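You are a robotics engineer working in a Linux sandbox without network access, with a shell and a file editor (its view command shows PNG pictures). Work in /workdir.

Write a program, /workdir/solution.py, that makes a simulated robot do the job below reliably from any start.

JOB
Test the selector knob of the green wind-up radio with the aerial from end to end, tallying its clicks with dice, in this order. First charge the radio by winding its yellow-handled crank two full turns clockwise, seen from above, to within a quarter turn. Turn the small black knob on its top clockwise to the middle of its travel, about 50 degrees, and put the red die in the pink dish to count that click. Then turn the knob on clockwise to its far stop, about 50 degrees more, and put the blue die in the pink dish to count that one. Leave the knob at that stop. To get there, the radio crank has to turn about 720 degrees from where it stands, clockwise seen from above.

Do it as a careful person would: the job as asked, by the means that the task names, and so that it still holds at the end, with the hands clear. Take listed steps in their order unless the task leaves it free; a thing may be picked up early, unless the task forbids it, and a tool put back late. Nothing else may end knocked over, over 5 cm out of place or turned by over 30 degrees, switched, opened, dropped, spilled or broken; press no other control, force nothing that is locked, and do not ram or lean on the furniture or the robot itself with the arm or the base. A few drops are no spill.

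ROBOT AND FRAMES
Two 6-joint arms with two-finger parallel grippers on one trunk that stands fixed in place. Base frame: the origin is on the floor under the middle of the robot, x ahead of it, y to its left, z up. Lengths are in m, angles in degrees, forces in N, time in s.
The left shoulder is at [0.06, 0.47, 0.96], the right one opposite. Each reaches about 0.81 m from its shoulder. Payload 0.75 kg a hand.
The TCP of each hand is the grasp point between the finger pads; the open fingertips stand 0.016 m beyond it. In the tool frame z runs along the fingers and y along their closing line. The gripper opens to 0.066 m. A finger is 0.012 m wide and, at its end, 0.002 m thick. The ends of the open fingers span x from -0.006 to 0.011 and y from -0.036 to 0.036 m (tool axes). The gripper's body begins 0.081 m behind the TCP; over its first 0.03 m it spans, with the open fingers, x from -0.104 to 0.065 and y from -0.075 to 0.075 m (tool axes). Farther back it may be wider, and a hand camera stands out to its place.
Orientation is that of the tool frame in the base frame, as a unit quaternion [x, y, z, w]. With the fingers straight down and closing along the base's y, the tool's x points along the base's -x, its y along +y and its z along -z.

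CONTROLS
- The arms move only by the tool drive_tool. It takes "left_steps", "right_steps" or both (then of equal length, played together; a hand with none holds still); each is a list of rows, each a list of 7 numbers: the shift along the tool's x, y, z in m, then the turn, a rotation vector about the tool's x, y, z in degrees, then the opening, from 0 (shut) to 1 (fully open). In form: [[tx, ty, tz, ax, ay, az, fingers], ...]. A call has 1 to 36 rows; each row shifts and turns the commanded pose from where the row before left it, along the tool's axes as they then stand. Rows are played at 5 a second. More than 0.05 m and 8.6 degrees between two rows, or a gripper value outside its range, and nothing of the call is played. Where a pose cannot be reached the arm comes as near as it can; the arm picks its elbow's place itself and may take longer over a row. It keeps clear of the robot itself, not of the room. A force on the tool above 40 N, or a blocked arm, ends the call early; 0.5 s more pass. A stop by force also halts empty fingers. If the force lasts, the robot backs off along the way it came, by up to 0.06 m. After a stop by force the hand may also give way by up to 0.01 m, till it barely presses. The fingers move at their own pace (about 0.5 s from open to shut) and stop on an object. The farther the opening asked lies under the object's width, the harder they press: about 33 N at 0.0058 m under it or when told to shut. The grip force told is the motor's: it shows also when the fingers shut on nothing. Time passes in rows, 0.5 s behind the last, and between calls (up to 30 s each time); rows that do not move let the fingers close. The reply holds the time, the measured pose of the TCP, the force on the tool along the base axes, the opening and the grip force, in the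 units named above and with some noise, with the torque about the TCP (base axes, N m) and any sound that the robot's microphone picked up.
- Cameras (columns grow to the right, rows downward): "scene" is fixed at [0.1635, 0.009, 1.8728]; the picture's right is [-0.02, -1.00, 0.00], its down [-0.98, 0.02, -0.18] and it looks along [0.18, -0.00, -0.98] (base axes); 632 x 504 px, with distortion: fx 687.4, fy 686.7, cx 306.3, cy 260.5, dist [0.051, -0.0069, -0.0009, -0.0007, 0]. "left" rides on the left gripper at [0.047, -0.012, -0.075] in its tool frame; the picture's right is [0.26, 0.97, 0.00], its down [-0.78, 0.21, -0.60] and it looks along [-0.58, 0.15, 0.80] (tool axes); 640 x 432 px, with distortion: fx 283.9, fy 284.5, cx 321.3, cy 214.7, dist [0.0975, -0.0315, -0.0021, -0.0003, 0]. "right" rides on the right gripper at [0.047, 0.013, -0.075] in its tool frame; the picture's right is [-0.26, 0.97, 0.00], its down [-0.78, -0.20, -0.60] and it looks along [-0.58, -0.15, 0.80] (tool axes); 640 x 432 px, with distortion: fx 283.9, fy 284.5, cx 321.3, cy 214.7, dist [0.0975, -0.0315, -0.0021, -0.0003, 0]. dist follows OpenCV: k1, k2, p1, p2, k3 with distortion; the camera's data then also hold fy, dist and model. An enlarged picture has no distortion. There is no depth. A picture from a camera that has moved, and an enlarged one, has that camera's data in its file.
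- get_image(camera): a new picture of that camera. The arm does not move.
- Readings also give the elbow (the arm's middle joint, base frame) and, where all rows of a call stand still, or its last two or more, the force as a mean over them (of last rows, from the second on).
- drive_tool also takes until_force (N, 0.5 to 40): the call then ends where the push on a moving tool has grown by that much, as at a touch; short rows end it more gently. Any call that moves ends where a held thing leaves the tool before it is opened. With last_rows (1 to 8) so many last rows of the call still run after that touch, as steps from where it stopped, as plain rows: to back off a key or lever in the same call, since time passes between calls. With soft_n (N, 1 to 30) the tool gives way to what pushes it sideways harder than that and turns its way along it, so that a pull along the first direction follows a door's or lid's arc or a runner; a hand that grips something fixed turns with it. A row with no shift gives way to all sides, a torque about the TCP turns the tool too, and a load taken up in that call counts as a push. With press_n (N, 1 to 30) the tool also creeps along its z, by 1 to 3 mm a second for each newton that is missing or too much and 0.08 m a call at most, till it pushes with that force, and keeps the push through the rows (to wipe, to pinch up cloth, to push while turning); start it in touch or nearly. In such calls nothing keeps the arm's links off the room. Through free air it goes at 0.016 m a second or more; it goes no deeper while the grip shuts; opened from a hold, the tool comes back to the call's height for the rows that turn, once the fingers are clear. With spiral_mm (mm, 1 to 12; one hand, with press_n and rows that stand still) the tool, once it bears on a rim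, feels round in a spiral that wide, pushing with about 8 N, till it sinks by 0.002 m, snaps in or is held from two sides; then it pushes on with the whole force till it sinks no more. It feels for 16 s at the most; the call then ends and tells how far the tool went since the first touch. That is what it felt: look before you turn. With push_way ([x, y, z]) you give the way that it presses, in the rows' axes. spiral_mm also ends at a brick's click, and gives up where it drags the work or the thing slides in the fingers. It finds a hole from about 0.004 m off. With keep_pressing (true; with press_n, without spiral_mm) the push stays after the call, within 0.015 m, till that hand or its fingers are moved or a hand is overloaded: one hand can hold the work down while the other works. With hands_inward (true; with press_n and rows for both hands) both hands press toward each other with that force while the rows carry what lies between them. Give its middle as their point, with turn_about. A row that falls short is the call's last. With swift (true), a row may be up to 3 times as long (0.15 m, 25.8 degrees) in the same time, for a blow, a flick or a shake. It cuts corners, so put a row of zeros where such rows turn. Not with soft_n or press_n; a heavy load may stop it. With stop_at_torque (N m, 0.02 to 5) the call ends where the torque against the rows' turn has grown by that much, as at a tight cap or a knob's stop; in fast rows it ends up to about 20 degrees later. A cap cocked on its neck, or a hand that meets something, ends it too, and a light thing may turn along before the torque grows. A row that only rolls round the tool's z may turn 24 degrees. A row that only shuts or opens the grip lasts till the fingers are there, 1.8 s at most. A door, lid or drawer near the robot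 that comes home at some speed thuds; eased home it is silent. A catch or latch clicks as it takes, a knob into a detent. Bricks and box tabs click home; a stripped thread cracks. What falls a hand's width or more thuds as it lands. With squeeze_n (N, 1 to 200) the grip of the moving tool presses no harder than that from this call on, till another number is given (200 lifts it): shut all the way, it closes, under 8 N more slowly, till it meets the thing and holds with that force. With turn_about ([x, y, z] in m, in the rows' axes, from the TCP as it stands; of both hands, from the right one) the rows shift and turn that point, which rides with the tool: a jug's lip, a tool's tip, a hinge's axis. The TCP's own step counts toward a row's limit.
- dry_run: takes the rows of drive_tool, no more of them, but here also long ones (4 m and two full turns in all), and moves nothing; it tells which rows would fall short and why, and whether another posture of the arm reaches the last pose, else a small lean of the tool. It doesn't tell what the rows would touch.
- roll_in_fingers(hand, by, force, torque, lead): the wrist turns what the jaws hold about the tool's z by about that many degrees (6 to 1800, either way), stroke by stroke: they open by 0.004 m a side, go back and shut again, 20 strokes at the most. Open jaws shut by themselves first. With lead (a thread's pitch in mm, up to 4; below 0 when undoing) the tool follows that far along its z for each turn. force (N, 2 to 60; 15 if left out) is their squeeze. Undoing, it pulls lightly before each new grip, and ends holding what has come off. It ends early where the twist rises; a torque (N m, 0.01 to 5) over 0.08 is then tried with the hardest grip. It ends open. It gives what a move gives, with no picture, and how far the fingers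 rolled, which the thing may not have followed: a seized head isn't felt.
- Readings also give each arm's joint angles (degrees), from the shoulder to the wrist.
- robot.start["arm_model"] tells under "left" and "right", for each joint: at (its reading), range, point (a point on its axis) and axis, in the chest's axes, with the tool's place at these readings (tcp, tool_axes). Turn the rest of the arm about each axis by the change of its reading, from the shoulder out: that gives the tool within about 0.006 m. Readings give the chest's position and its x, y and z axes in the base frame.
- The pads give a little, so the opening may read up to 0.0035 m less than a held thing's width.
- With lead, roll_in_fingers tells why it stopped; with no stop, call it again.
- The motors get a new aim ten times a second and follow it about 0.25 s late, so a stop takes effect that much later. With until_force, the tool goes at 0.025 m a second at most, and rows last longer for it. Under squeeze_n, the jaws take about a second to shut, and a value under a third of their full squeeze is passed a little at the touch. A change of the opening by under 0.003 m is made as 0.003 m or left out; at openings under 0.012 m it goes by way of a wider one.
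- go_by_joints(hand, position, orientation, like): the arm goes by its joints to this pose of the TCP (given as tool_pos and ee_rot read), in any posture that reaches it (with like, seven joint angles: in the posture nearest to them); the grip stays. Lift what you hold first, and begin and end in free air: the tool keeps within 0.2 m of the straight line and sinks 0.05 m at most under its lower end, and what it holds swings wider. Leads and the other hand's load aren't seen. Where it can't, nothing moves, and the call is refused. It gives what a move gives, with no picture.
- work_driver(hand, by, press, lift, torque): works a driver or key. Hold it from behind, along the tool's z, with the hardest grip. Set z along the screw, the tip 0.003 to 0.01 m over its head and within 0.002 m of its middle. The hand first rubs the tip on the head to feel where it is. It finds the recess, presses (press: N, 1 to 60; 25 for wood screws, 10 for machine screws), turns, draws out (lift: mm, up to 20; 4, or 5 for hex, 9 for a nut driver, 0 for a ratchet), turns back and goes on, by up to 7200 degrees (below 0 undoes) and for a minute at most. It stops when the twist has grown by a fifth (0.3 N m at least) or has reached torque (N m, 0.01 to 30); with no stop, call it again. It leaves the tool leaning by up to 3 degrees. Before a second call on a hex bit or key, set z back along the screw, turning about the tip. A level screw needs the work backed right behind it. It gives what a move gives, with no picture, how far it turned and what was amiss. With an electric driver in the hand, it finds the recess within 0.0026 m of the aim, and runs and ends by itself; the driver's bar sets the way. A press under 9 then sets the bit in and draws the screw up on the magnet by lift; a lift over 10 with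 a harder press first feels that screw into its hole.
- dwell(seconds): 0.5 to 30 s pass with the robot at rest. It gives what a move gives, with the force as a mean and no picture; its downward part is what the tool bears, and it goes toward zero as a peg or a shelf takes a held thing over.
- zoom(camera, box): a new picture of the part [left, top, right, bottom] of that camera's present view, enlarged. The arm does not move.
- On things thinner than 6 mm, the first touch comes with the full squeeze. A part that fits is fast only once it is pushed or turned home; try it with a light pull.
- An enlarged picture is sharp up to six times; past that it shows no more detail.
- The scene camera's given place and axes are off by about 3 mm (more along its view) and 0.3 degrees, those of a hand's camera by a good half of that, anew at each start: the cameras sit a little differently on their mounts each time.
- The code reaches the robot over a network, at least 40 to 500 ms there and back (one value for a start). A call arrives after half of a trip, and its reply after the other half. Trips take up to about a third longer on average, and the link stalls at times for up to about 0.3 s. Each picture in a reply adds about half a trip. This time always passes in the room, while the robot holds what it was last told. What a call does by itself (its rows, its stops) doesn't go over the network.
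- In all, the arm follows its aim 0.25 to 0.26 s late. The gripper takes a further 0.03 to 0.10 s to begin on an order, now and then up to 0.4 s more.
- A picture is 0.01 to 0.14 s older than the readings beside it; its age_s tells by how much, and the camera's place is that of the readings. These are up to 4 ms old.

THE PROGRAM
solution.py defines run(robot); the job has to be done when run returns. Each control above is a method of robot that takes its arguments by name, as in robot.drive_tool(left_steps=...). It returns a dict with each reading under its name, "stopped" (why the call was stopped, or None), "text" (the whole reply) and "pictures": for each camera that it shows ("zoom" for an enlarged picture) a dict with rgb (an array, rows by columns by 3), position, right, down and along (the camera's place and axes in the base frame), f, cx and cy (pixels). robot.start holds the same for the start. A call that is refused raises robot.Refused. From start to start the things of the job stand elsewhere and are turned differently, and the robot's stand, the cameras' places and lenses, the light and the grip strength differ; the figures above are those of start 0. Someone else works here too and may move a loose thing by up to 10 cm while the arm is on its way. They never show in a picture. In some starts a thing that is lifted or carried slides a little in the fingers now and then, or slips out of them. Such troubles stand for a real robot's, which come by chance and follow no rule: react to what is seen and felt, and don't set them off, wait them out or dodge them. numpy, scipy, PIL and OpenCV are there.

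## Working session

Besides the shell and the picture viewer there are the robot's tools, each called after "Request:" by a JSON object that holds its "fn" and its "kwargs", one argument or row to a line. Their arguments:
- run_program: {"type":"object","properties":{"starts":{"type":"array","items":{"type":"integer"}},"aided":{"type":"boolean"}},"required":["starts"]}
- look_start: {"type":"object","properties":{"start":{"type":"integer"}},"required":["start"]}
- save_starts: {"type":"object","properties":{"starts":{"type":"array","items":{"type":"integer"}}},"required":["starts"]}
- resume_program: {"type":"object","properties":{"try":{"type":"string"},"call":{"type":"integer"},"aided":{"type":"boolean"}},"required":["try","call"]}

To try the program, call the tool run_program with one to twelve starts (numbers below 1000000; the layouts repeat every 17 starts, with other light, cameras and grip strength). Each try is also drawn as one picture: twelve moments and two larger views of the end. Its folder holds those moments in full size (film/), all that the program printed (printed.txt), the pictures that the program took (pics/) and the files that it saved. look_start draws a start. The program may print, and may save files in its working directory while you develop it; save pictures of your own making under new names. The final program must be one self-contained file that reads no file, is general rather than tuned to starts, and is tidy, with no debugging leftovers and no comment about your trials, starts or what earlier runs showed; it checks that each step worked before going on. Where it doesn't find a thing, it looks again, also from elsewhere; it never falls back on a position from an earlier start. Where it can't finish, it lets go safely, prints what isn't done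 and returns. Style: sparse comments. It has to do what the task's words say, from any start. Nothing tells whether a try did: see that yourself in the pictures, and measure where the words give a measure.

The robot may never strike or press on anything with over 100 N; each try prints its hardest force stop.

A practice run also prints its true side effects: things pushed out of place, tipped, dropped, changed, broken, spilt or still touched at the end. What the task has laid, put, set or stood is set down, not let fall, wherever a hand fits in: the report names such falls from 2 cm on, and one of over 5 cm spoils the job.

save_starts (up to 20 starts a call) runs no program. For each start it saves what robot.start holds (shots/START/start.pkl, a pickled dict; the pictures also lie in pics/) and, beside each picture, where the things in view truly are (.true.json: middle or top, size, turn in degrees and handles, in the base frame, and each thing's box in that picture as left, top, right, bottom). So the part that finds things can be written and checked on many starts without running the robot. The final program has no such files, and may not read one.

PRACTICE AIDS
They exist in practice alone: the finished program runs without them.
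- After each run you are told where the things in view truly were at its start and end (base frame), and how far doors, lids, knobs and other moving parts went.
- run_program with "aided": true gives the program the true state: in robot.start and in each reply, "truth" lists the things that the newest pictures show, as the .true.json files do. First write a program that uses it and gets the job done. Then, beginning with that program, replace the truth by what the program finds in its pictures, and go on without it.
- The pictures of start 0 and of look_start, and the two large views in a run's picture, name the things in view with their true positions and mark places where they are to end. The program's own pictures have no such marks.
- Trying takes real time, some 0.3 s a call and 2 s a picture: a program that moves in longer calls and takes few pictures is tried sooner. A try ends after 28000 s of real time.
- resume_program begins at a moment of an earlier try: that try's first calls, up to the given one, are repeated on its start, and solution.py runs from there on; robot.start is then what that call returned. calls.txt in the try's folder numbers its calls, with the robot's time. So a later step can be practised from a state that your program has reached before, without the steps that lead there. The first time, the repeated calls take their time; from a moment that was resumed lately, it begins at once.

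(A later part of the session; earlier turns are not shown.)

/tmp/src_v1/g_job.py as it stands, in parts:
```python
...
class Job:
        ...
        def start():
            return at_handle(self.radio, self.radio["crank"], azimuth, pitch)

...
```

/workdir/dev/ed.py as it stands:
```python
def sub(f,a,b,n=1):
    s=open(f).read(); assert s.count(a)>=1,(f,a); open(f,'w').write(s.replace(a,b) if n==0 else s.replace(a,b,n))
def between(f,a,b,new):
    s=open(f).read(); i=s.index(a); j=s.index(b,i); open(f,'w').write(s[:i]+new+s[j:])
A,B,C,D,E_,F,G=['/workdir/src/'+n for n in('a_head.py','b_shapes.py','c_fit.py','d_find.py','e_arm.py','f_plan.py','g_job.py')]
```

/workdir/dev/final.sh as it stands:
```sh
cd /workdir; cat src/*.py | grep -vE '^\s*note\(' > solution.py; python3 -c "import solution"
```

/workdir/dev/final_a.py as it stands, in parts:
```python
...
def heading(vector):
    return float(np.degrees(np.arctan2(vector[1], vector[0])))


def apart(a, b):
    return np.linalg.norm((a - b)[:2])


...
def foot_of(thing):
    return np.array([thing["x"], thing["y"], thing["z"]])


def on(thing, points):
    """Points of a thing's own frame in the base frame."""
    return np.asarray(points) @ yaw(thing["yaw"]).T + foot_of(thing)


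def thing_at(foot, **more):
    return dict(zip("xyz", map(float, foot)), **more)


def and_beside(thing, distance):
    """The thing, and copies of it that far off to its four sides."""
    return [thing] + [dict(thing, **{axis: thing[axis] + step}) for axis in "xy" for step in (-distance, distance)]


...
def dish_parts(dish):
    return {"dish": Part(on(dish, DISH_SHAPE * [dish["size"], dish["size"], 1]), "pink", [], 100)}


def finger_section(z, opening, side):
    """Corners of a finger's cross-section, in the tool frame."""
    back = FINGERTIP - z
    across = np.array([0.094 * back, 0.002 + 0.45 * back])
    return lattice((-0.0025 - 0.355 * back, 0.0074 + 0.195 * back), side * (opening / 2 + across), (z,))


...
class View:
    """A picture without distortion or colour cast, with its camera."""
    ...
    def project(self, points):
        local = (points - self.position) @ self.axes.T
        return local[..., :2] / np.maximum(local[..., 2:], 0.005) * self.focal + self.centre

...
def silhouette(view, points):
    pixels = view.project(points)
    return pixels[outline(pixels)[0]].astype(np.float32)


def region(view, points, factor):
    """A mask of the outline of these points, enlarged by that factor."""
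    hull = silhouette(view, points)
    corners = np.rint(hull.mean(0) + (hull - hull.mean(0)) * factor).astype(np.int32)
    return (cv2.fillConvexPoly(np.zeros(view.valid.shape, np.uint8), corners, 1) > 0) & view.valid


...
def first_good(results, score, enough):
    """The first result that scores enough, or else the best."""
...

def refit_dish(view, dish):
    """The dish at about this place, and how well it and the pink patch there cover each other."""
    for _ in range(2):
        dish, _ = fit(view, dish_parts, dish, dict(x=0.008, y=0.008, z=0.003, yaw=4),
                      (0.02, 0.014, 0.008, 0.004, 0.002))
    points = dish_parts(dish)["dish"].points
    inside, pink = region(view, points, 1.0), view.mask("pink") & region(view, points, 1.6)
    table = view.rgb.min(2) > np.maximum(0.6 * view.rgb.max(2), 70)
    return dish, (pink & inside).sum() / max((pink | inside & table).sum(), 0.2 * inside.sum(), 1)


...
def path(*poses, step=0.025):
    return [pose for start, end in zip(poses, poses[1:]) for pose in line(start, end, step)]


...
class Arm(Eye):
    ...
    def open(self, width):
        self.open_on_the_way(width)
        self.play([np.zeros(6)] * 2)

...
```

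```bash
cd /workdir && export OMP_NUM_THREADS=1 OPENBLAS_NUM_THREADS=1 PYTHONDONTWRITEBYTECODE=1
python3 - <<'E'
import sys; sys.path.insert(0, 'dev')
from ed import *
sub(D, '''    table = view.rgb.min(2) > np.maximum(0.6 * view.rgb.max(2), 70)
    return dish, (pink & inside).sum() / max((pink | inside & table).sum(), 0.2 * inside.sum(), 1)''',
'''    return dish, (pink & inside).sum() / max((pink | inside & bare_table(view)).sum(), 0.2 * inside.sum(), 1)''')
sub(D, 'def refit_dish(', '''def bare_table(view):
    """A mask of what is pale, other than on the fingers and what they hold."""
    pale = (view.rgb.min(2) > np.maximum(0.6 * view.rgb.max(2), 70)).astype(np.uint8)
    for screen in view.screens:
        cv2.fillConvexPoly(pale, cv2.convexHull(np.rint(screen).astype(np.int32)), 0)
    return pale > 0


def refit_dish(''')
E
cat src/*.py | grep -vE '^\s*note\(' > dev/final_b.py; diff dev/final_a.py dev/final_b.py
cat > dev/dishchk2.py <<'E'
import sys, json, pickle
sys.path.insert(0, '/workdir/dev')
import numpy as np, cv2
from scipy.spatial.transform import Rotation
import final_a as A, final_b as S
def pic(p, gain=1.0):
    d = json.load(open(p[:-4] + '.json')); d['rgb'] = np.clip(cv2.imread(p)[..., ::-1] * gain, 0, 255).astype(np.uint8); return d
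def view(p, gain):
    side = p[:-4].split('_')[-1]; st = pickle.load(open('shots/%s/start.pkl' % p.split('start')[1][:4], 'rb'))
    v0, v = S.View(st['pictures'][side]), S.View(pic(p, gain))
    R0, p0 = Rotation.from_quat(st[side + '_ee_rot']).as_matrix(), np.array(st[side + '_tool_pos'])
    def base(pts): return ((pts @ R0.T + p0 - v0.position) @ v0.axes.T) @ v.axes + v.position
    sc = [np.vstack([S.finger_section(z, 0.017, s) for z in (S.FINGERTIP, -0.045)]) for s in (-1, 1)]
    v.screens = [v.project(base(x)) for x in sc]
    mid = base(S.PAD); ty = base(S.PAD + [0, 1, 0]) - mid
    v.screens.append(v.project(S.on(S.thing_at(mid - S.DIE / 2 * S.UP, yaw=S.heading(ty)), 1.15 * S.DIE_SHAPE)))
    return v
def sight(M, v, dish):
    return M.first_good((M.refit_dish(v, g) for g in M.and_beside(dish, 0.035)), lambda r: r[1], 0.92)
cs = pickle.load(open('dev/dishcases.pkl', 'rb')); rng = np.random.default_rng(0)
if sys.argv[1] == 'gain':
    ims = []
    for gain in (0.75, 1.0, 1.2, 1.4):
        rows = []
        for p, dish in cs:
            v = view(p, gain); (da, oa), (db, ob) = sight(A, v, dish), sight(S, v, dish); rows.append((oa, ob, 1000 * S.apart(S.foot_of(db), S.foot_of(dish))))
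            if gain == 1.4:
                pts = S.dish_parts(db)['dish'].points; im = np.clip(v.rgb[..., ::-1], 0, 255).astype(np.uint8).copy()
                im[S.region(v, pts, 1.0) & S.bare_table(v)] = (0, 255, 255)
                cv2.polylines(im, [np.rint(S.silhouette(v, pts)).astype(np.int32)] + [cv2.convexHull(np.rint(s).astype(np.int32)) for s in v.screens], True, (0, 255, 0), 1)
                cv2.putText(im, '%s %.3f' % (p[14:], ob), (4, 18), 0, 0.6, (0, 0, 255), 2); ims.append((ob, im))
        r = np.array(rows); print(gain, 'old min %.3f rejected %d | new min %.3f rejected %d of %d, max shift %.1f' % (r[:, 0].min(), (r[:, 0] < .85).sum(), r[:, 1].min(), (r[:, 1] < .85).sum(), len(r), r[:, 2].max()))
    t = [im for _, im in sorted(ims, key=lambda r: r[0])[:4]]
    cv2.imwrite('dev/dishchk2.png', np.vstack([np.hstack(t[:2]), np.hstack(t[2:])]))
else:
    out = {A: [], S: []}
    for p, dish in cs:
        v = view(p, 1.0); true = sight(S, v, dish)[0]
        for _ in range(12):
            d, a = rng.uniform(0.02, 0.1), rng.uniform(0, 6.283)
            g = dict(true, x=true['x'] + d * np.cos(a), y=true['y'] + d * np.sin(a))
            for M in out:
                f, o = sight(M, v, g); out[M].append((o >= .85, S.apart(S.foot_of(f), S.foot_of(true)) > 0.008, S.apart(S.foot_of(f), S.foot_of(g)) < 0.012))
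    for M, r in out.items():
        r = np.array(r); print(M.__name__, 'wrong beliefs', len(r), 'set right', (r[:, 0] & ~r[:, 1]).sum(), 'rejected', (~r[:, 0]).sum(), 'accepted >8mm off', (r[:, 0] & r[:, 1]).sum(), 'of those without another look', r.all(1).sum())
E
python3 dev/dishchk2.py gain & python3 dev/dishchk2.py moved; wait
```

```text
438a439,446
> def bare_table(view):
>     """A mask of what is pale, other than on the fingers and what they hold."""
>     pale = (view.rgb.min(2) > np.maximum(0.6 * view.rgb.max(2), 70)).astype(np.uint8)
>     for screen in view.screens:
>         cv2.fillConvexPoly(pale, cv2.convexHull(np.rint(screen).astype(np.int32)), 0)
>     return pale > 0
> 
> 
446,447c454
<     table = view.rgb.min(2) > np.maximum(0.6 * view.rgb.max(2), 70)
<     return dish, (pink & inside).sum() / max((pink | inside & table).sum(), 0.2 * inside.sum(), 1)
---
>     return dish, (pink & inside).sum() / max((pink | inside & bare_table(view)).sum(), 0.2 * inside.sum(), 1)
0.75 old min 0.911 rejected 0 | new min 0.947 rejected 0 of 36, max shift 16.0
1.0 old min 0.811 rejected 1 | new min 0.938 rejected 0 of 36, max shift 16.0
1.2 old min 0.699 rejected 8 | new min 0.892 rejected 0 of 36, max shift 15.9
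1.4 old min 0.651 rejected 13 | new min 0.849 rejected 1 of 36, max shift 15.7
final_a wrong beliefs 432 set right 216 rejected 215 accepted >8mm off 1 of those without another look 0
final_b wrong beliefs 432 set right 222 rejected 209 accepted >8mm off 1 of those without another look 0
```

```bash
cd /workdir && sh dev/final.sh && cmp solution.py dev/final_b.py && md5sum solution.py && grep -nE "note\(|truth|pickle|[^._a-z]open\(" solution.py
```

```text
5f1572cfc65ccd12c4f8cb3cecdc37da  solution.py
736:    def open(self, width):
```

Request:
{"fn": "run_program", "kwargs": {
  "starts": [20400,31009,45707,58007,62734,77015,83646,99117,104728]
}}

```text
start 20400: the program ran to its end; ended at 509 s after 256 calls; force stops 0; side effects: none; picture: runs/028_start20400/film.png
truly, at the start (base frame, m): radio crank middle [0.55, -0.155, 0.843], turned to 0.0 degrees (shut 0.0, open 360.0); wind-up radio mode dial middle [0.538, -0.048, 0.829], turned to 0.0 degrees (shut 0.0, open 100.0); number die middle [0.35, 0.189, 0.759], turned 106.0 degrees; sweet dish middle [0.535, 0.149, 0.765], turned 172.0 degrees; number die middle [0.341, 0.103, 0.759], turned -44.0 degrees; tag printer print button middle [0.574, 0.252, 0.788], slid to -0.0 (shut 0.0, open 0.003); plastic drawer tag middle [0.52, 0.29, 0.753], turned -90.0 degrees; tag printer u button middle [0.602, 0.238, 0.788], slid to -0.0 (shut 0.0, open 0.003); tag printer t button middle [0.602, 0.267, 0.788], slid to -0.0 (shut 0.0, open 0.003); tag printer s button middle [0.602, 0.296, 0.788], slid to -0.0 (shut 0.0, open 0.003); tag printer k button middle [0.628, 0.238, 0.788], slid to -0.0 (shut 0.0, open 0.003); tag printer g button middle [0.628, 0.267, 0.788], slid to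 -0.0 (shut 0.0, open 0.003); tag printer r button middle [0.602, 0.325, 0.788], slid to -0.0 (shut 0.0, open 0.003); plastic drawer tag middle [0.52, 0.37, 0.753], turned -90.0 degrees; tag printer clear button middle [0.574, 0.368, 0.788], slid to -0.0 (shut 0.0, open 0.003); tag printer e button middle [0.628, 0.296, 0.788], slid to -0.0 (shut 0.0, open 0.003)
truly, at the end (base frame, m): radio crank middle [0.54, -0.157, 0.843], turned to 724.2 degrees (shut 0.0, open 360.0); wind-up radio mode dial middle [0.536, -0.05, 0.829], turned to 100.0 degrees (shut 0.0, open 100.0); number die middle [0.548, 0.139, 0.763], turned 166.0 degrees; sweet dish middle [0.535, 0.149, 0.765], turned 172.0 degrees; number die middle [0.516, 0.158, 0.763], turned -13.0 degrees; quarter coin middle [0.314, 0.778, 0.755], turned 94.0 degrees; quarter coin middle [0.35, 0.778, 0.755], turned -84.0 degrees; nickel coin middle [0.386, 0.778, 0.755], turned 87.0 degrees; coin dish middle [0.35, 0.8, 0.757], turned 0.0 degrees; dime coin middle [0.314, 0.822, 0.755], turned 125.0 degrees; penny coin middle [0.35, 0.822, 0.755], turned -136.0 degrees; nickel coin middle [0.386, 0.822, 0.755], turned 16.0 degrees; colored pencil middle [0.59, 0.714, 0.833], turned 0.0 degrees; colored pencil middle [0.615, 0.671, 0.833], turned 0.0 degrees; colored pencil middle [0.64, 0.715, 0.833], turned 0.0 degrees; pencil cup middle [0.615, 0.7, 0.79], turned 0.0 degrees
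truly, parts that move: radio crank turns from 0 (shut) to 360 (open) degrees: 0 at the start, -0.8 to 724.2 on the way, 724.2 at the end; wind-up radio mode dial turns from 0 (shut) to 100 (open) degrees: 0 at the start, 0 to 100 on the way, 100 at the end; tag printer print button slides from 0 (shut) to 3 (open) mm: -0 at the start, -0 to -0 on the way, -0 at the end; tag printer u button slides from 0 (shut) to 3 (open) mm: -0 at the start, -0 to -0 on the way, -0 at the end; tag printer t button slides from 0 (shut) to 3 (open) mm: -0 at the start, -0 to -0 on the way, -0 at the end; tag printer s button slides from 0 (shut) to 3 (open) mm: -0 at the start, -0 to -0 on the way, -0 at the end; tag printer k button slides from 0 (shut) to 3 (open) mm: -0 at the start, -0 to -0 on the way, -0 at the end; tag printer g button slides from 0 (shut) to 3 (open) mm: -0 at the start, -0 to -0 on the way, -0 at the end
Done.

start 31009: the program ran to its end; ended at 443 s after 240 calls; force stops 0; side effects: none; picture: runs/028_start31009/film.png
truly, at the start (base frame, m): radio crank middle [0.5, -0.105, 0.843], turned to 0.0 degrees (shut 0.0, open 360.0); wind-up radio mode dial middle [0.488, 0.002, 0.829], turned to 0.0 degrees (shut 0.0, open 100.0); number die middle [0.274, 0.188, 0.759], turned 80.0 degrees; sweet dish middle [0.543, 0.182, 0.765], turned -2.0 degrees; number die middle [0.381, 0.248, 0.759], turned -178.0 degrees; wind-up radio middle [0.5, -0.05, 0.85], turned -90.0 degrees; badge blank middle [0.485, -0.27, 0.753], turned 22.0 degrees; tag printer print button middle [0.524, 0.302, 0.788], slid to -0.0 (shut 0.0, open 0.003); tag printer u button middle [0.552, 0.288, 0.788], slid to -0.0 (shut 0.0, open 0.003); plastic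 drawer tag middle [0.47, 0.34, 0.753], turned -90.0 degrees; card shuffler run button middle [0.717, -0.07, 0.853], slid to -0.0 (shut 0.0, open 0.003); tag printer t button middle [0.552, 0.317, 0.788], slid to -0.0 (shut 0.0, open 0.003); counting coin bank zero button middle [0.645, 0.133, 0.851], slid to -0.0 (shut 0.0, open 0.003); tag printer k button middle [0.578, 0.288, 0.788], slid to -0.0 (shut 0.0, open 0.003); tag printer s button middle [0.552, 0.346, 0.788], slid to -0.0 (shut 0.0, open 0.003); tag printer g button middle [0.578, 0.317, 0.788], slid to -0.0 (shut 0.0, open 0.003)
truly, at the end (base frame, m): radio crank middle [0.484, -0.107, 0.843], turned to 712.7 degrees (shut 0.0, open 360.0); wind-up radio mode dial middle [0.485, 0.001, 0.829], turned to 99.9 degrees (shut 0.0, open 100.0); number die middle [0.558, 0.172, 0.763], turned 169.0 degrees; sweet dish middle [0.543, 0.182, 0.765], turned -2.0 degrees; number die middle [0.526, 0.192, 0.763], turned 169.0 degrees; colored pencil middle [0.54, 0.764, 0.833], turned 0.0 degrees; colored pencil middle [0.565, 0.721, 0.833], turned 0.0 degrees; nickel coin middle [0.336, 0.828, 0.755], turned 87.0 degrees; quarter coin middle [0.3, 0.828, 0.755], turned -84.0 degrees; quarter coin middle [0.264, 0.828, 0.755], turned 94.0 degrees; coin dish middle [0.3, 0.85, 0.757], turned 0.0 degrees; nickel coin middle [0.336, 0.872, 0.755], turned 16.0 degrees; penny coin middle [0.3, 0.872, 0.755], turned -136.0 degrees; colored pencil middle [0.59, 0.765, 0.833], turned 0.0 degrees; dime coin middle [0.264, 0.872, 0.755], turned 125.0 degrees; battery tester test button middle [0.527, 0.61, 0.778], slid to -0.0 (shut 0.0, open 0.003)
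truly, parts that move: radio crank turns from 0 (shut) to 360 (open) degrees: 0 at the start, -0.4 to 712.7 on the way, 712.7 at the end; wind-up radio mode dial turns from 0 (shut) to 100 (open) degrees: 0 at the start, 0 to 100 on the way, 99.9 at the end; tag printer print button slides from 0 (shut) to 3 (open) mm: -0 at the start, -0 to -0 on the way, -0 at the end; tag printer u button slides from 0 (shut) to 3 (open) mm: -0 at the start, -0 to -0 on the way, -0 at the end; card shuffler run button slides from 0 (shut) to 3 (open) mm: -0 at the start, -0 to -0 on the way, -0 at the end; tag printer t button slides from 0 (shut) to 3 (open) mm: -0 at the start, -0 to -0 on the way, -0 at the end; counting coin bank zero button slides from 0 (shut) to 3 (open) mm: -0 at the start, -0 to -0 on the way, -0 at the end; tag printer k button slides from 0 (shut) to 3 (open) mm: -0 at the start, -0 to -0 on the way, -0 at the end
Done.

start 45707: the program ran to its end; ended at 519 s after 230 calls; force stops 0; side effects: none; picture: runs/028_start45707/film.png
truly, at the start (base frame, m): radio crank middle [0.5, -0.205, 0.843], turned to 0.0 degrees (shut 0.0, open 360.0); wind-up radio mode dial middle [0.488, -0.098, 0.829], turned to 0.0 degrees (shut 0.0, open 100.0); number die middle [0.299, 0.178, 0.759], turned 166.0 degrees; sweet dish middle [0.452, 0.075, 0.765], turned -20.0 degrees; number die middle [0.245, -0.008, 0.759], turned 24.0 degrees; wind-up radio middle [0.5, -0.15, 0.85], turned -90.0 degrees; badge blank middle [0.485, -0.37, 0.753], turned 22.0 degrees; tag printer print button middle [0.524, 0.202, 0.788], slid to -0.0 (shut 0.0, open 0.003); plastic drawer tag middle [0.47, 0.24, 0.753], turned -90.0 degrees; tag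 printer u button middle [0.552, 0.188, 0.788], slid to -0.0 (shut 0.0, open 0.003); tag printer t button middle [0.552, 0.217, 0.788], slid to -0.0 (shut 0.0, open 0.003); badge blank middle [0.485, -0.43, 0.753], turned -34.0 degrees; tag printer k button middle [0.578, 0.188, 0.788], slid to -0.0 (shut 0.0, open 0.003); counting coin bank zero button middle [0.645, 0.033, 0.851], slid to -0.0 (shut 0.0, open 0.003); tag printer s button middle [0.552, 0.246, 0.788], slid to -0.0 (shut 0.0, open 0.003); badge press lever middle [0.693, -0.46, 1.045], turned to -0.0 degrees (shut 0.0, open 60.0)
truly, at the end (base frame, m): radio crank middle [0.482, -0.21, 0.843], turned to 722.0 degrees (shut 0.0, open 360.0); wind-up radio mode dial middle [0.481, -0.103, 0.829], turned to 100.0 degrees (shut 0.0, open 100.0); number die middle [0.466, 0.061, 0.763], turned 156.0 degrees; sweet dish middle [0.452, 0.075, 0.765], turned -20.0 degrees; number die middle [0.439, 0.089, 0.763], turned 65.0 degrees; badge blank middle [0.485, -0.49, 0.753], turned -19.0 degrees; battery tester middle [0.565, 0.51, 0.767], turned -90.0 degrees; badge press lever middle [0.693, -0.46, 1.045], turned to -0.0 degrees (shut 0.0, open 60.0); badge blank middle [0.485, -0.43, 0.753], turned -34.0 degrees
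truly, parts that move: radio crank turns from 0 (shut) to 360 (open) degrees: 0 at the start, 0 to 722 on the way, 722 at the end; wind-up radio mode dial turns from 0 (shut) to 100 (open) degrees: 0 at the start, 0 to 100 on the way, 100 at the end; tag printer print button slides from 0 (shut) to 3 (open) mm: -0 at the start, -0 to -0 on the way, -0 at the end; tag printer u button slides from 0 (shut) to 3 (open) mm: -0 at the start, -0 to -0 on the way, -0 at the end; tag printer t button slides from 0 (shut) to 3 (open) mm: -0 at the start, -0 to -0 on the way, -0 at the end; tag printer k button slides from 0 (shut) to 3 (open) mm: -0 at the start, -0 to -0 on the way, -0 at the end; counting coin bank zero button slides from 0 (shut) to 3 (open) mm: -0 at the start, -0 to -0 on the way, -0 at the end; tag printer s button slides from 0 (shut) to 3 (open) mm: -0 at the start, -0 to -0 on the way, -0 at the end
Done.

start 58007: the program ran to its end; ended at 498 s after 242 calls; force stops 0; side effects: none; picture: runs/028_start58007/film.png
truly, at the start (base frame, m): radio crank middle [0.5, -0.105, 0.843], turned to 0.0 degrees (shut 0.0, open 360.0); wind-up radio mode dial middle [0.488, 0.002, 0.829], turned to 0.0 degrees (shut 0.0, open 100.0); number die middle [0.283, 0.188, 0.759], turned -139.0 degrees; sweet dish middle [0.491, 0.173, 0.765], turned -172.0 degrees; number die middle [0.366, 0.085, 0.759], turned -19.0 degrees; wind-up radio middle [0.5, -0.05, 0.85], turned -90.0 degrees; tag printer print button middle [0.524, 0.302, 0.788], slid to -0.0 (shut 0.0, open 0.003); tag printer u button middle [0.552, 0.288, 0.788], slid to -0.0 (shut 0.0, open 0.003); badge blank middle [0.485, -0.27, 0.753], turned 22.0 degrees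; tag printer t button middle [0.552, 0.317, 0.788], slid to -0.0 (shut 0.0, open 0.003); plastic drawer tag middle [0.47, 0.34, 0.753], turned -90.0 degrees; tag printer k button middle [0.578, 0.288, 0.788], slid to -0.0 (shut 0.0, open 0.003); tag printer s button middle [0.552, 0.346, 0.788], slid to -0.0 (shut 0.0, open 0.003); counting coin bank zero button middle [0.645, 0.133, 0.851], slid to -0.0 (shut 0.0, open 0.003); tag printer g button middle [0.578, 0.317, 0.788], slid to -0.0 (shut 0.0, open 0.003); tag printer r button middle [0.552, 0.375, 0.788], slid to -0.0 (shut 0.0, open 0.003)
truly, at the end (base frame, m): radio crank middle [0.481, -0.107, 0.843], turned to 709.6 degrees (shut 0.0, open 360.0); wind-up radio mode dial middle [0.485, 0.001, 0.829], turned to 100.0 degrees (shut 0.0, open 100.0); number die middle [0.507, 0.167, 0.763], turned -84.0 degrees; sweet dish middle [0.491, 0.173, 0.765], turned -172.0 degrees; number die middle [0.47, 0.178, 0.763], turned 7.0 degrees; colored pencil middle [0.54, 0.764, 0.833], turned 0.0 degrees; colored pencil middle [0.565, 0.721, 0.833], turned 0.0 degrees; colored pencil middle [0.59, 0.765, 0.833], turned 0.0 degrees; battery tester test button middle [0.527, 0.61, 0.778], slid to -0.0 (shut 0.0, open 0.003); pencil cup middle [0.565, 0.75, 0.79], turned 0.0 degrees; block battery middle [0.485, 0.515, 0.758], turned -90.0 degrees; cased trading card middle [0.51, 0.875, 0.753], turned -90.0 degrees; battery tester middle [0.565, 0.61, 0.767], turned -90.0 degrees; block battery middle [0.535, 0.515, 0.758], turned -90.0 degrees
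truly, parts that move: radio crank turns from 0 (shut) to 360 (open) degrees: 0 at the start, -1.6 to 709.6 on the way, 709.6 at the end; wind-up radio mode dial turns from 0 (shut) to 100 (open) degrees: 0 at the start, 0 to 100 on the way, 100 at the end; tag printer print button slides from 0 (shut) to 3 (open) mm: -0 at the start, -0 to -0 on the way, -0 at the end; tag printer u button slides from 0 (shut) to 3 (open) mm: -0 at the start, -0 to -0 on the way, -0 at the end; tag printer t button slides from 0 (shut) to 3 (open) mm: -0 at the start, -0 to -0 on the way, -0 at the end; tag printer k button slides from 0 (shut) to 3 (open) mm: -0 at the start, -0 to -0 on the way, -0 at the end; tag printer s button slides from 0 (shut) to 3 (open) mm: -0 at the start, -0 to -0 on the way, -0 at the end; counting coin bank zero button slides from 0 (shut) to 3 (open) mm: -0 at the start, -0 to -0 on the way, -0 at the end
Done.

start 62734: the program ran to its end; ended at 533 s after 237 calls; force stops 0; side effects: none; picture: runs/028_start62734/film.png
truly, at the start (base frame, m): radio crank middle [0.5, -0.155, 0.843], turned to 0.0 degrees (shut 0.0, open 360.0); wind-up radio mode dial middle [0.488, -0.048, 0.829], turned to 0.0 degrees (shut 0.0, open 100.0); number die middle [0.337, 0.103, 0.759], turned -39.0 degrees; sweet dish middle [0.49, 0.107, 0.765], turned 126.0 degrees; number die middle [0.292, 0.059, 0.759], turned 18.0 degrees; tag printer print button middle [0.524, 0.252, 0.788], slid to -0.0 (shut 0.0, open 0.003); wind-up radio middle [0.5, -0.1, 0.85], turned -90.0 degrees; plastic drawer tag middle [0.47, 0.29, 0.753], turned -90.0 degrees; tag printer u button middle [0.552, 0.238, 0.788], slid to -0.0 (shut 0.0,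 open 0.003); tag printer t button middle [0.552, 0.267, 0.788], slid to -0.0 (shut 0.0, open 0.003); counting coin bank zero button middle [0.645, 0.083, 0.851], slid to -0.0 (shut 0.0, open 0.003); tag printer k button middle [0.578, 0.238, 0.788], slid to -0.0 (shut 0.0, open 0.003); tag printer s button middle [0.552, 0.296, 0.788], slid to -0.0 (shut 0.0, open 0.003); tag printer g button middle [0.578, 0.267, 0.788], slid to -0.0 (shut 0.0, open 0.003)
truly, at the end (base frame, m): radio crank middle [0.486, -0.162, 0.843], turned to 717.4 degrees (shut 0.0, open 360.0); wind-up radio mode dial middle [0.48, -0.054, 0.829], turned to 100.0 degrees (shut 0.0, open 100.0); number die middle [0.492, 0.088, 0.763], turned -59.0 degrees; sweet dish middle [0.49, 0.107, 0.765], turned 126.0 degrees; number die middle [0.484, 0.126, 0.763], turned 31.0 degrees; battery tester test button middle [0.527, 0.56, 0.778], slid to -0.0 (shut 0.0, open 0.003); battery tester middle [0.565, 0.56, 0.767], turned -90.0 degrees; block battery middle [0.485, 0.465, 0.758], turned -90.0 degrees
truly, parts that move: radio crank turns from 0 (shut) to 360 (open) degrees: 0 at the start, 0 to 717.5 on the way, 717.4 at the end; wind-up radio mode dial turns from 0 (shut) to 100 (open) degrees: 0 at the start, 0 to 100 on the way, 100 at the end; tag printer print button slides from 0 (shut) to 3 (open) mm: -0 at the start, -0 to -0 on the way, -0 at the end; tag printer u button slides from 0 (shut) to 3 (open) mm: -0 at the start, -0 to -0 on the way, -0 at the end; tag printer t button slides from 0 (shut) to 3 (open) mm: -0 at the start, -0 to -0 on the way, -0 at the end; counting coin bank zero button slides from 0 (shut) to 3 (open) mm: -0 at the start, -0 to -0 on the way,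 -0 at the end; tag printer k button slides from 0 (shut) to 3 (open) mm: -0 at the start, -0 to -0 on the way, -0 at the end; tag printer s button slides from 0 (shut) to 3 (open) mm: -0 at the start, -0 to -0 on the way, -0 at the end
Done.

start 77015: the program ran to its end; ended at 494 s after 266 calls; force stops 0; side effects: none; picture: runs/028_start77015/film.png
truly, at the start (base frame, m): radio crank middle [0.55, -0.155, 0.843], turned to 0.0 degrees (shut 0.0, open 360.0); wind-up radio mode dial middle [0.538, -0.048, 0.829], turned to 0.0 degrees (shut 0.0, open 100.0); number die middle [0.393, 0.134, 0.759], turned -31.0 degrees; sweet dish middle [0.509, 0.064, 0.765], turned 71.0 degrees; number die middle [0.425, -0.06, 0.759], turned -79.0 degrees; wind-up radio middle [0.55, -0.1, 0.85], turned -90.0 degrees; tag printer print button middle [0.574, 0.252, 0.788], slid to -0.0 (shut 0.0, open 0.003); plastic drawer tag middle [0.52, 0.29, 0.753], turned -90.0 degrees
truly, at the end (base frame, m): radio crank middle [0.536, -0.16, 0.843], turned to 722.2 degrees (shut 0.0, open 360.0); wind-up radio mode dial middle [0.533, -0.052, 0.829], turned to 100.0 degrees (shut 0.0, open 100.0); number die middle [0.496, 0.076, 0.763], turned -22.0 degrees; sweet dish middle [0.509, 0.064, 0.765], turned 71.0 degrees; number die middle [0.521, 0.048, 0.763], turned -42.0 degrees; quarter coin middle [0.314, 0.778, 0.755], turned 94.0 degrees; quarter coin middle [0.35, 0.778, 0.755], turned -84.0 degrees; nickel coin middle [0.386, 0.778, 0.755], turned 87.0 degrees; coin dish middle [0.35, 0.8, 0.757], turned 0.0 degrees; dime coin middle [0.314, 0.822, 0.755], turned 125.0 degrees; penny coin middle [0.35, 0.822, 0.755], turned -136.0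 degrees; nickel coin middle [0.386, 0.822, 0.755], turned 16.0 degrees; colored pencil middle [0.59, 0.714, 0.833], turned 0.0 degrees; colored pencil middle [0.615, 0.671, 0.833], turned 0.0 degrees; colored pencil middle [0.64, 0.715, 0.833], turned 0.0 degrees; pencil cup middle [0.615, 0.7, 0.79], turned 0.0 degrees
truly, parts that move: radio crank turns from 0 (shut) to 360 (open) degrees: 0 at the start, 0 to 722.3 on the way, 722.2 at the end; wind-up radio mode dial turns from 0 (shut) to 100 (open) degrees: 0 at the start, 0 to 100 on the way, 100 at the end; tag printer print button slides from 0 (shut) to 3 (open) mm: -0 at the start, -0 to -0 on the way, -0 at the end; battery tester test button slides from 0 (shut) to 3 (open) mm: -0 at the start, -0 to -0 on the way, -0 at the end; counting coin bank zero button slides from 0 (shut) to 3 (open) mm: -0 at the start, -0 to -0 on the way, -0 at the end; tag printer u button slides from 0 (shut) to 3 (open) mm: -0 at the start, -0 to -0 on the way, -0 at the end; tag printer k button slides from 0 (shut) to 3 (open) mm: -0 at the start, -0 to -0 on the way, -0 at the end; tag printer t button slides from 0 (shut) to 3 (open) mm: -0 at the start, -0 to -0 on the way, -0 at the end
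Done.

start 83646: the program ran to its end; ended at 459 s after 260 calls; force stops 0; side effects: none; picture: runs/028_start83646/film.png
truly, at the start (base frame, m): radio crank middle [0.55, -0.155, 0.843], turned to 0.0 degrees (shut 0.0, open 360.0); wind-up radio mode dial middle [0.538, -0.048, 0.829], turned to 0.0 degrees (shut 0.0, open 100.0); number die middle [0.418, 0.292, 0.759], turned 89.0 degrees; sweet dish middle [0.579, 0.1, 0.765], turned -156.0 degrees; number die middle [0.341, 0.155, 0.759], turned 93.0 degrees; tag printer print button middle [0.574, 0.252, 0.788], slid to -0.0 (shut 0.0, open 0.003); plastic drawer tag middle [0.52, 0.29, 0.753], turned -90.0 degrees; tag printer u button middle [0.602, 0.238, 0.788], slid to -0.0 (shut 0.0, open 0.003); tag printer t button middle [0.602, 0.267, 0.788], slid to -0.0 (shut 0.0, open 0.003); tag printer k button middle [0.628, 0.238, 0.788], slid to -0.0 (shut 0.0, open 0.003); tag printer s button middle [0.602, 0.296, 0.788], slid to -0.0 (shut 0.0, open 0.003); tag printer g button middle [0.628, 0.267, 0.788], slid to -0.0 (shut 0.0, open 0.003); tag printer r button middle [0.602, 0.325, 0.788], slid to -0.0 (shut 0.0, open 0.003); plastic drawer tag middle [0.52, 0.37, 0.753], turned -90.0 degrees; tag printer e button middle [0.628, 0.296, 0.788], slid to -0.0 (shut 0.0, open 0.003); tag printer clear button middle [0.574, 0.368, 0.788], slid to -0.0 (shut 0.0, open 0.003)
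truly, at the end (base frame, m): radio crank middle [0.528, -0.158, 0.843], turned to 720.3 degrees (shut 0.0, open 360.0); wind-up radio mode dial middle [0.531, -0.05, 0.829], turned to 100.0 degrees (shut 0.0, open 100.0); number die middle [0.57, 0.101, 0.763], turned 15.0 degrees; sweet dish middle [0.579, 0.1, 0.765], turned -156.0 degrees; number die middle [0.595, 0.081, 0.763], turned 145.0 degrees; colored pencil middle [0.615, 0.671, 0.833], turned 0.0 degrees
truly, parts that move: radio crank turns from 0 (shut) to 360 (open) degrees: 0 at the start, 0 to 720.3 on the way, 720.3 at the end; wind-up radio mode dial turns from 0 (shut) to 100 (open) degrees: 0 at the start, 0 to 100 on the way, 100 at the end; tag printer print button slides from 0 (shut) to 3 (open) mm: -0 at the start, -0 to -0 on the way, -0 at the end; tag printer u button slides from 0 (shut) to 3 (open) mm: -0 at the start, -0 to -0 on the way, -0 at the end; tag printer t button slides from 0 (shut) to 3 (open) mm: -0 at the start, -0 to -0 on the way, -0 at the end; tag printer k button slides from 0 (shut) to 3 (open) mm: -0 at the start, -0 to -0 on the way, -0 at the end; tag printer s button slides from 0 (shut) to 3 (open) mm: -0 at the start, -0 to -0 on the way, -0 at the end; tag printer g button slides from 0 (shut) to 3 (open) mm: -0 at the start, -0 to -0 on the way, -0 at the end
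Done.

start 99117: the program ran to its end; ended at 533 s after 239 calls; force stops 0; side effects: none; picture: runs/028_start99117/film.png
truly, at the start (base frame, m): radio crank middle [0.5, -0.155, 0.843], turned to 0.0 degrees (shut 0.0, open 360.0); wind-up radio mode dial middle [0.488, -0.048, 0.829], turned to 0.0 degrees (shut 0.0, open 100.0); number die middle [0.398, 0.168, 0.759], turned -137.0 degrees; sweet dish middle [0.434, 0.069, 0.765], turned -123.0 degrees; number die middle [0.243, 0.03, 0.759], turned 95.0 degrees; wind-up radio middle [0.5, -0.1, 0.85], turned -90.0 degrees; tag printer print button middle [0.524, 0.252, 0.788], slid to -0.0 (shut 0.0, open 0.003); tag printer u button middle [0.552, 0.238, 0.788], slid to -0.0 (shut 0.0, open 0.003); badge blank middle [0.485, -0.32, 0.753], turned 22.0 degrees; plastic drawer tag middle [0.47, 0.29, 0.753], turned -90.0 degrees; tag printer t button middle [0.552, 0.267, 0.788], slid to -0.0 (shut 0.0, open 0.003); counting coin bank zero button middle [0.645, 0.083, 0.851], slid to -0.0 (shut 0.0, open 0.003); tag printer k button middle [0.578, 0.238, 0.788], slid to -0.0 (shut 0.0, open 0.003); tag printer s button middle [0.552, 0.296, 0.788], slid to -0.0 (shut 0.0, open 0.003); tag printer g button middle [0.578, 0.267, 0.788], slid to -0.0 (shut 0.0, open 0.003); tag printer r button middle [0.552, 0.325, 0.788], slid to -0.0 (shut 0.0, open 0.003)
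truly, at the end (base frame, m): radio crank middle [0.492, -0.157, 0.843], turned to 721.4 degrees (shut 0.0, open 360.0); wind-up radio mode dial middle [0.486, -0.05, 0.829], turned to 100.0 degrees (shut 0.0, open 100.0); number die middle [0.454, 0.067, 0.763], turned -117.0 degrees; sweet dish middle [0.434, 0.069, 0.765], turned -123.0 degrees; number die middle [0.415, 0.072, 0.763], turned 153.0 degrees
truly, parts that move: radio crank turns from 0 (shut) to 360 (open) degrees: 0 at the start, 0 to 721.4 on the way, 721.4 at the end; wind-up radio mode dial turns from 0 (shut) to 100 (open) degrees: 0 at the start, 0 to 100 on the way, 100 at the end; tag printer print button slides from 0 (shut) to 3 (open) mm: -0 at the start, -0 to -0 on the way, -0 at the end; tag printer u button slides from 0 (shut) to 3 (open) mm: -0 at the start, -0 to -0 on the way, -0 at the end; tag printer t button slides from 0 (shut) to 3 (open) mm: -0 at the start, -0 to -0 on the way, -0 at the end; counting coin bank zero button slides from 0 (shut) to 3 (open) mm: -0 at the start, -0 to -0 on the way, -0 at the end; tag printer k button slides from 0 (shut) to 3 (open) mm: -0 at the start, -0 to -0 on the way, -0 at the end; tag printer s button slides from 0 (shut) to 3 (open) mm: -0 at the start, -0 to -0 on the way, -0 at the end
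Done.

start 104728: the program ran to its end; ended at 446 s after 242 calls; force stops 0; side effects: none; picture: runs/028_start104728/film.png
truly, at the start (base frame, m): radio crank middle [0.5, -0.155, 0.843], turned to 0.0 degrees (shut 0.0, open 360.0); wind-up radio mode dial middle [0.488, -0.048, 0.829], turned to 0.0 degrees (shut 0.0, open 100.0); number die middle [0.433, 0.117, 0.759], turned 94.0 degrees; sweet dish middle [0.536, 0.113, 0.765], turned -19.0 degrees; number die middle [0.434, 0.08, 0.759], turned 86.0 degrees; tag printer print button middle [0.524, 0.252, 0.788], slid to -0.0 (shut 0.0, open 0.003); tag printer u button middle [0.552, 0.238, 0.788], slid to -0.0 (shut 0.0, open 0.003); plastic drawer tag middle [0.47, 0.29, 0.753], turned -90.0 degrees; tag printer t button middle [0.552, 0.267, 0.788], slid to -0.0 (shut 0.0, open 0.003); wind-up radio middle [0.5, -0.1, 0.85], turned -90.0 degrees; tag printer k button middle [0.578, 0.238, 0.788], slid to -0.0 (shut 0.0, open 0.003); tag printer s button middle [0.552, 0.296, 0.788], slid to -0.0 (shut 0.0, open 0.003); counting coin bank zero button middle [0.645, 0.083, 0.851], slid to -0.0 (shut 0.0, open 0.003); tag printer g button middle [0.578, 0.267, 0.788], slid to -0.0 (shut 0.0, open 0.003); tag printer r button middle [0.552, 0.325, 0.788], slid to -0.0 (shut 0.0, open 0.003); tag printer e button middle [0.578, 0.296, 0.788], slid to -0.0 (shut 0.0, open 0.003)
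truly, at the end (base frame, m): radio crank middle [0.496, -0.156, 0.843], turned to 719.6 degrees (shut 0.0, open 360.0); wind-up radio mode dial middle [0.489, -0.049, 0.829], turned to 100.0 degrees (shut 0.0, open 100.0); number die middle [0.548, 0.101, 0.763], turned 144.0 degrees; sweet dish middle [0.536, 0.113, 0.765], turned -19.0 degrees; number die middle [0.519, 0.125, 0.763], turned 74.0 degrees; pencil cup middle [0.565, 0.7, 0.79], turned 0.0 degrees; battery tester test button middle [0.527, 0.56, 0.778], slid to -0.0 (shut 0.0, open 0.003); battery tester middle [0.565, 0.56, 0.767], turned -90.0 degrees; block battery middle [0.485, 0.465, 0.758], turned -90.0 degrees
truly, parts that move: radio crank turns from 0 (shut) to 360 (open) degrees: 0 at the start, 0 to 719.6 on the way, 719.6 at the end; wind-up radio mode dial turns from 0 (shut) to 100 (open) degrees: 0 at the start, 0 to 100 on the way, 100 at the end; tag printer print button slides from 0 (shut) to 3 (open) mm: -0 at the start, -0 to -0 on the way, -0 at the end; tag printer u button slides from 0 (shut) to 3 (open) mm: -0 at the start, -0 to -0 on the way, -0 at the end; tag printer t button slides from 0 (shut) to 3 (open) mm: -0 at the start, -0 to -0 on the way, -0 at the end; tag printer k button slides from 0 (shut) to 3 (open) mm: -0 at the start, -0 to -0 on the way, -0 at the end; tag printer s button slides from 0 (shut) to 3 (open) mm: -0 at the start, -0 to -0 on the way, -0 at the end; counting coin bank zero button slides from 0 (shut) to 3 (open) mm: -0 at the start, -0 to -0 on the way, -0 at the end
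Done.
```

```bash
cd /workdir && md5sum solution.py dev/final_b.py && ls runs | tail -11
```

```text
5f1572cfc65ccd12c4f8cb3cecdc37da  solution.py
5f1572cfc65ccd12c4f8cb3cecdc37da  dev/final_b.py
026_start1018
026_start1019
028_start104728
028_start20400
028_start31009
028_start45707
028_start58007
028_start62734
028_start77015
028_start83646
028_start99117
```

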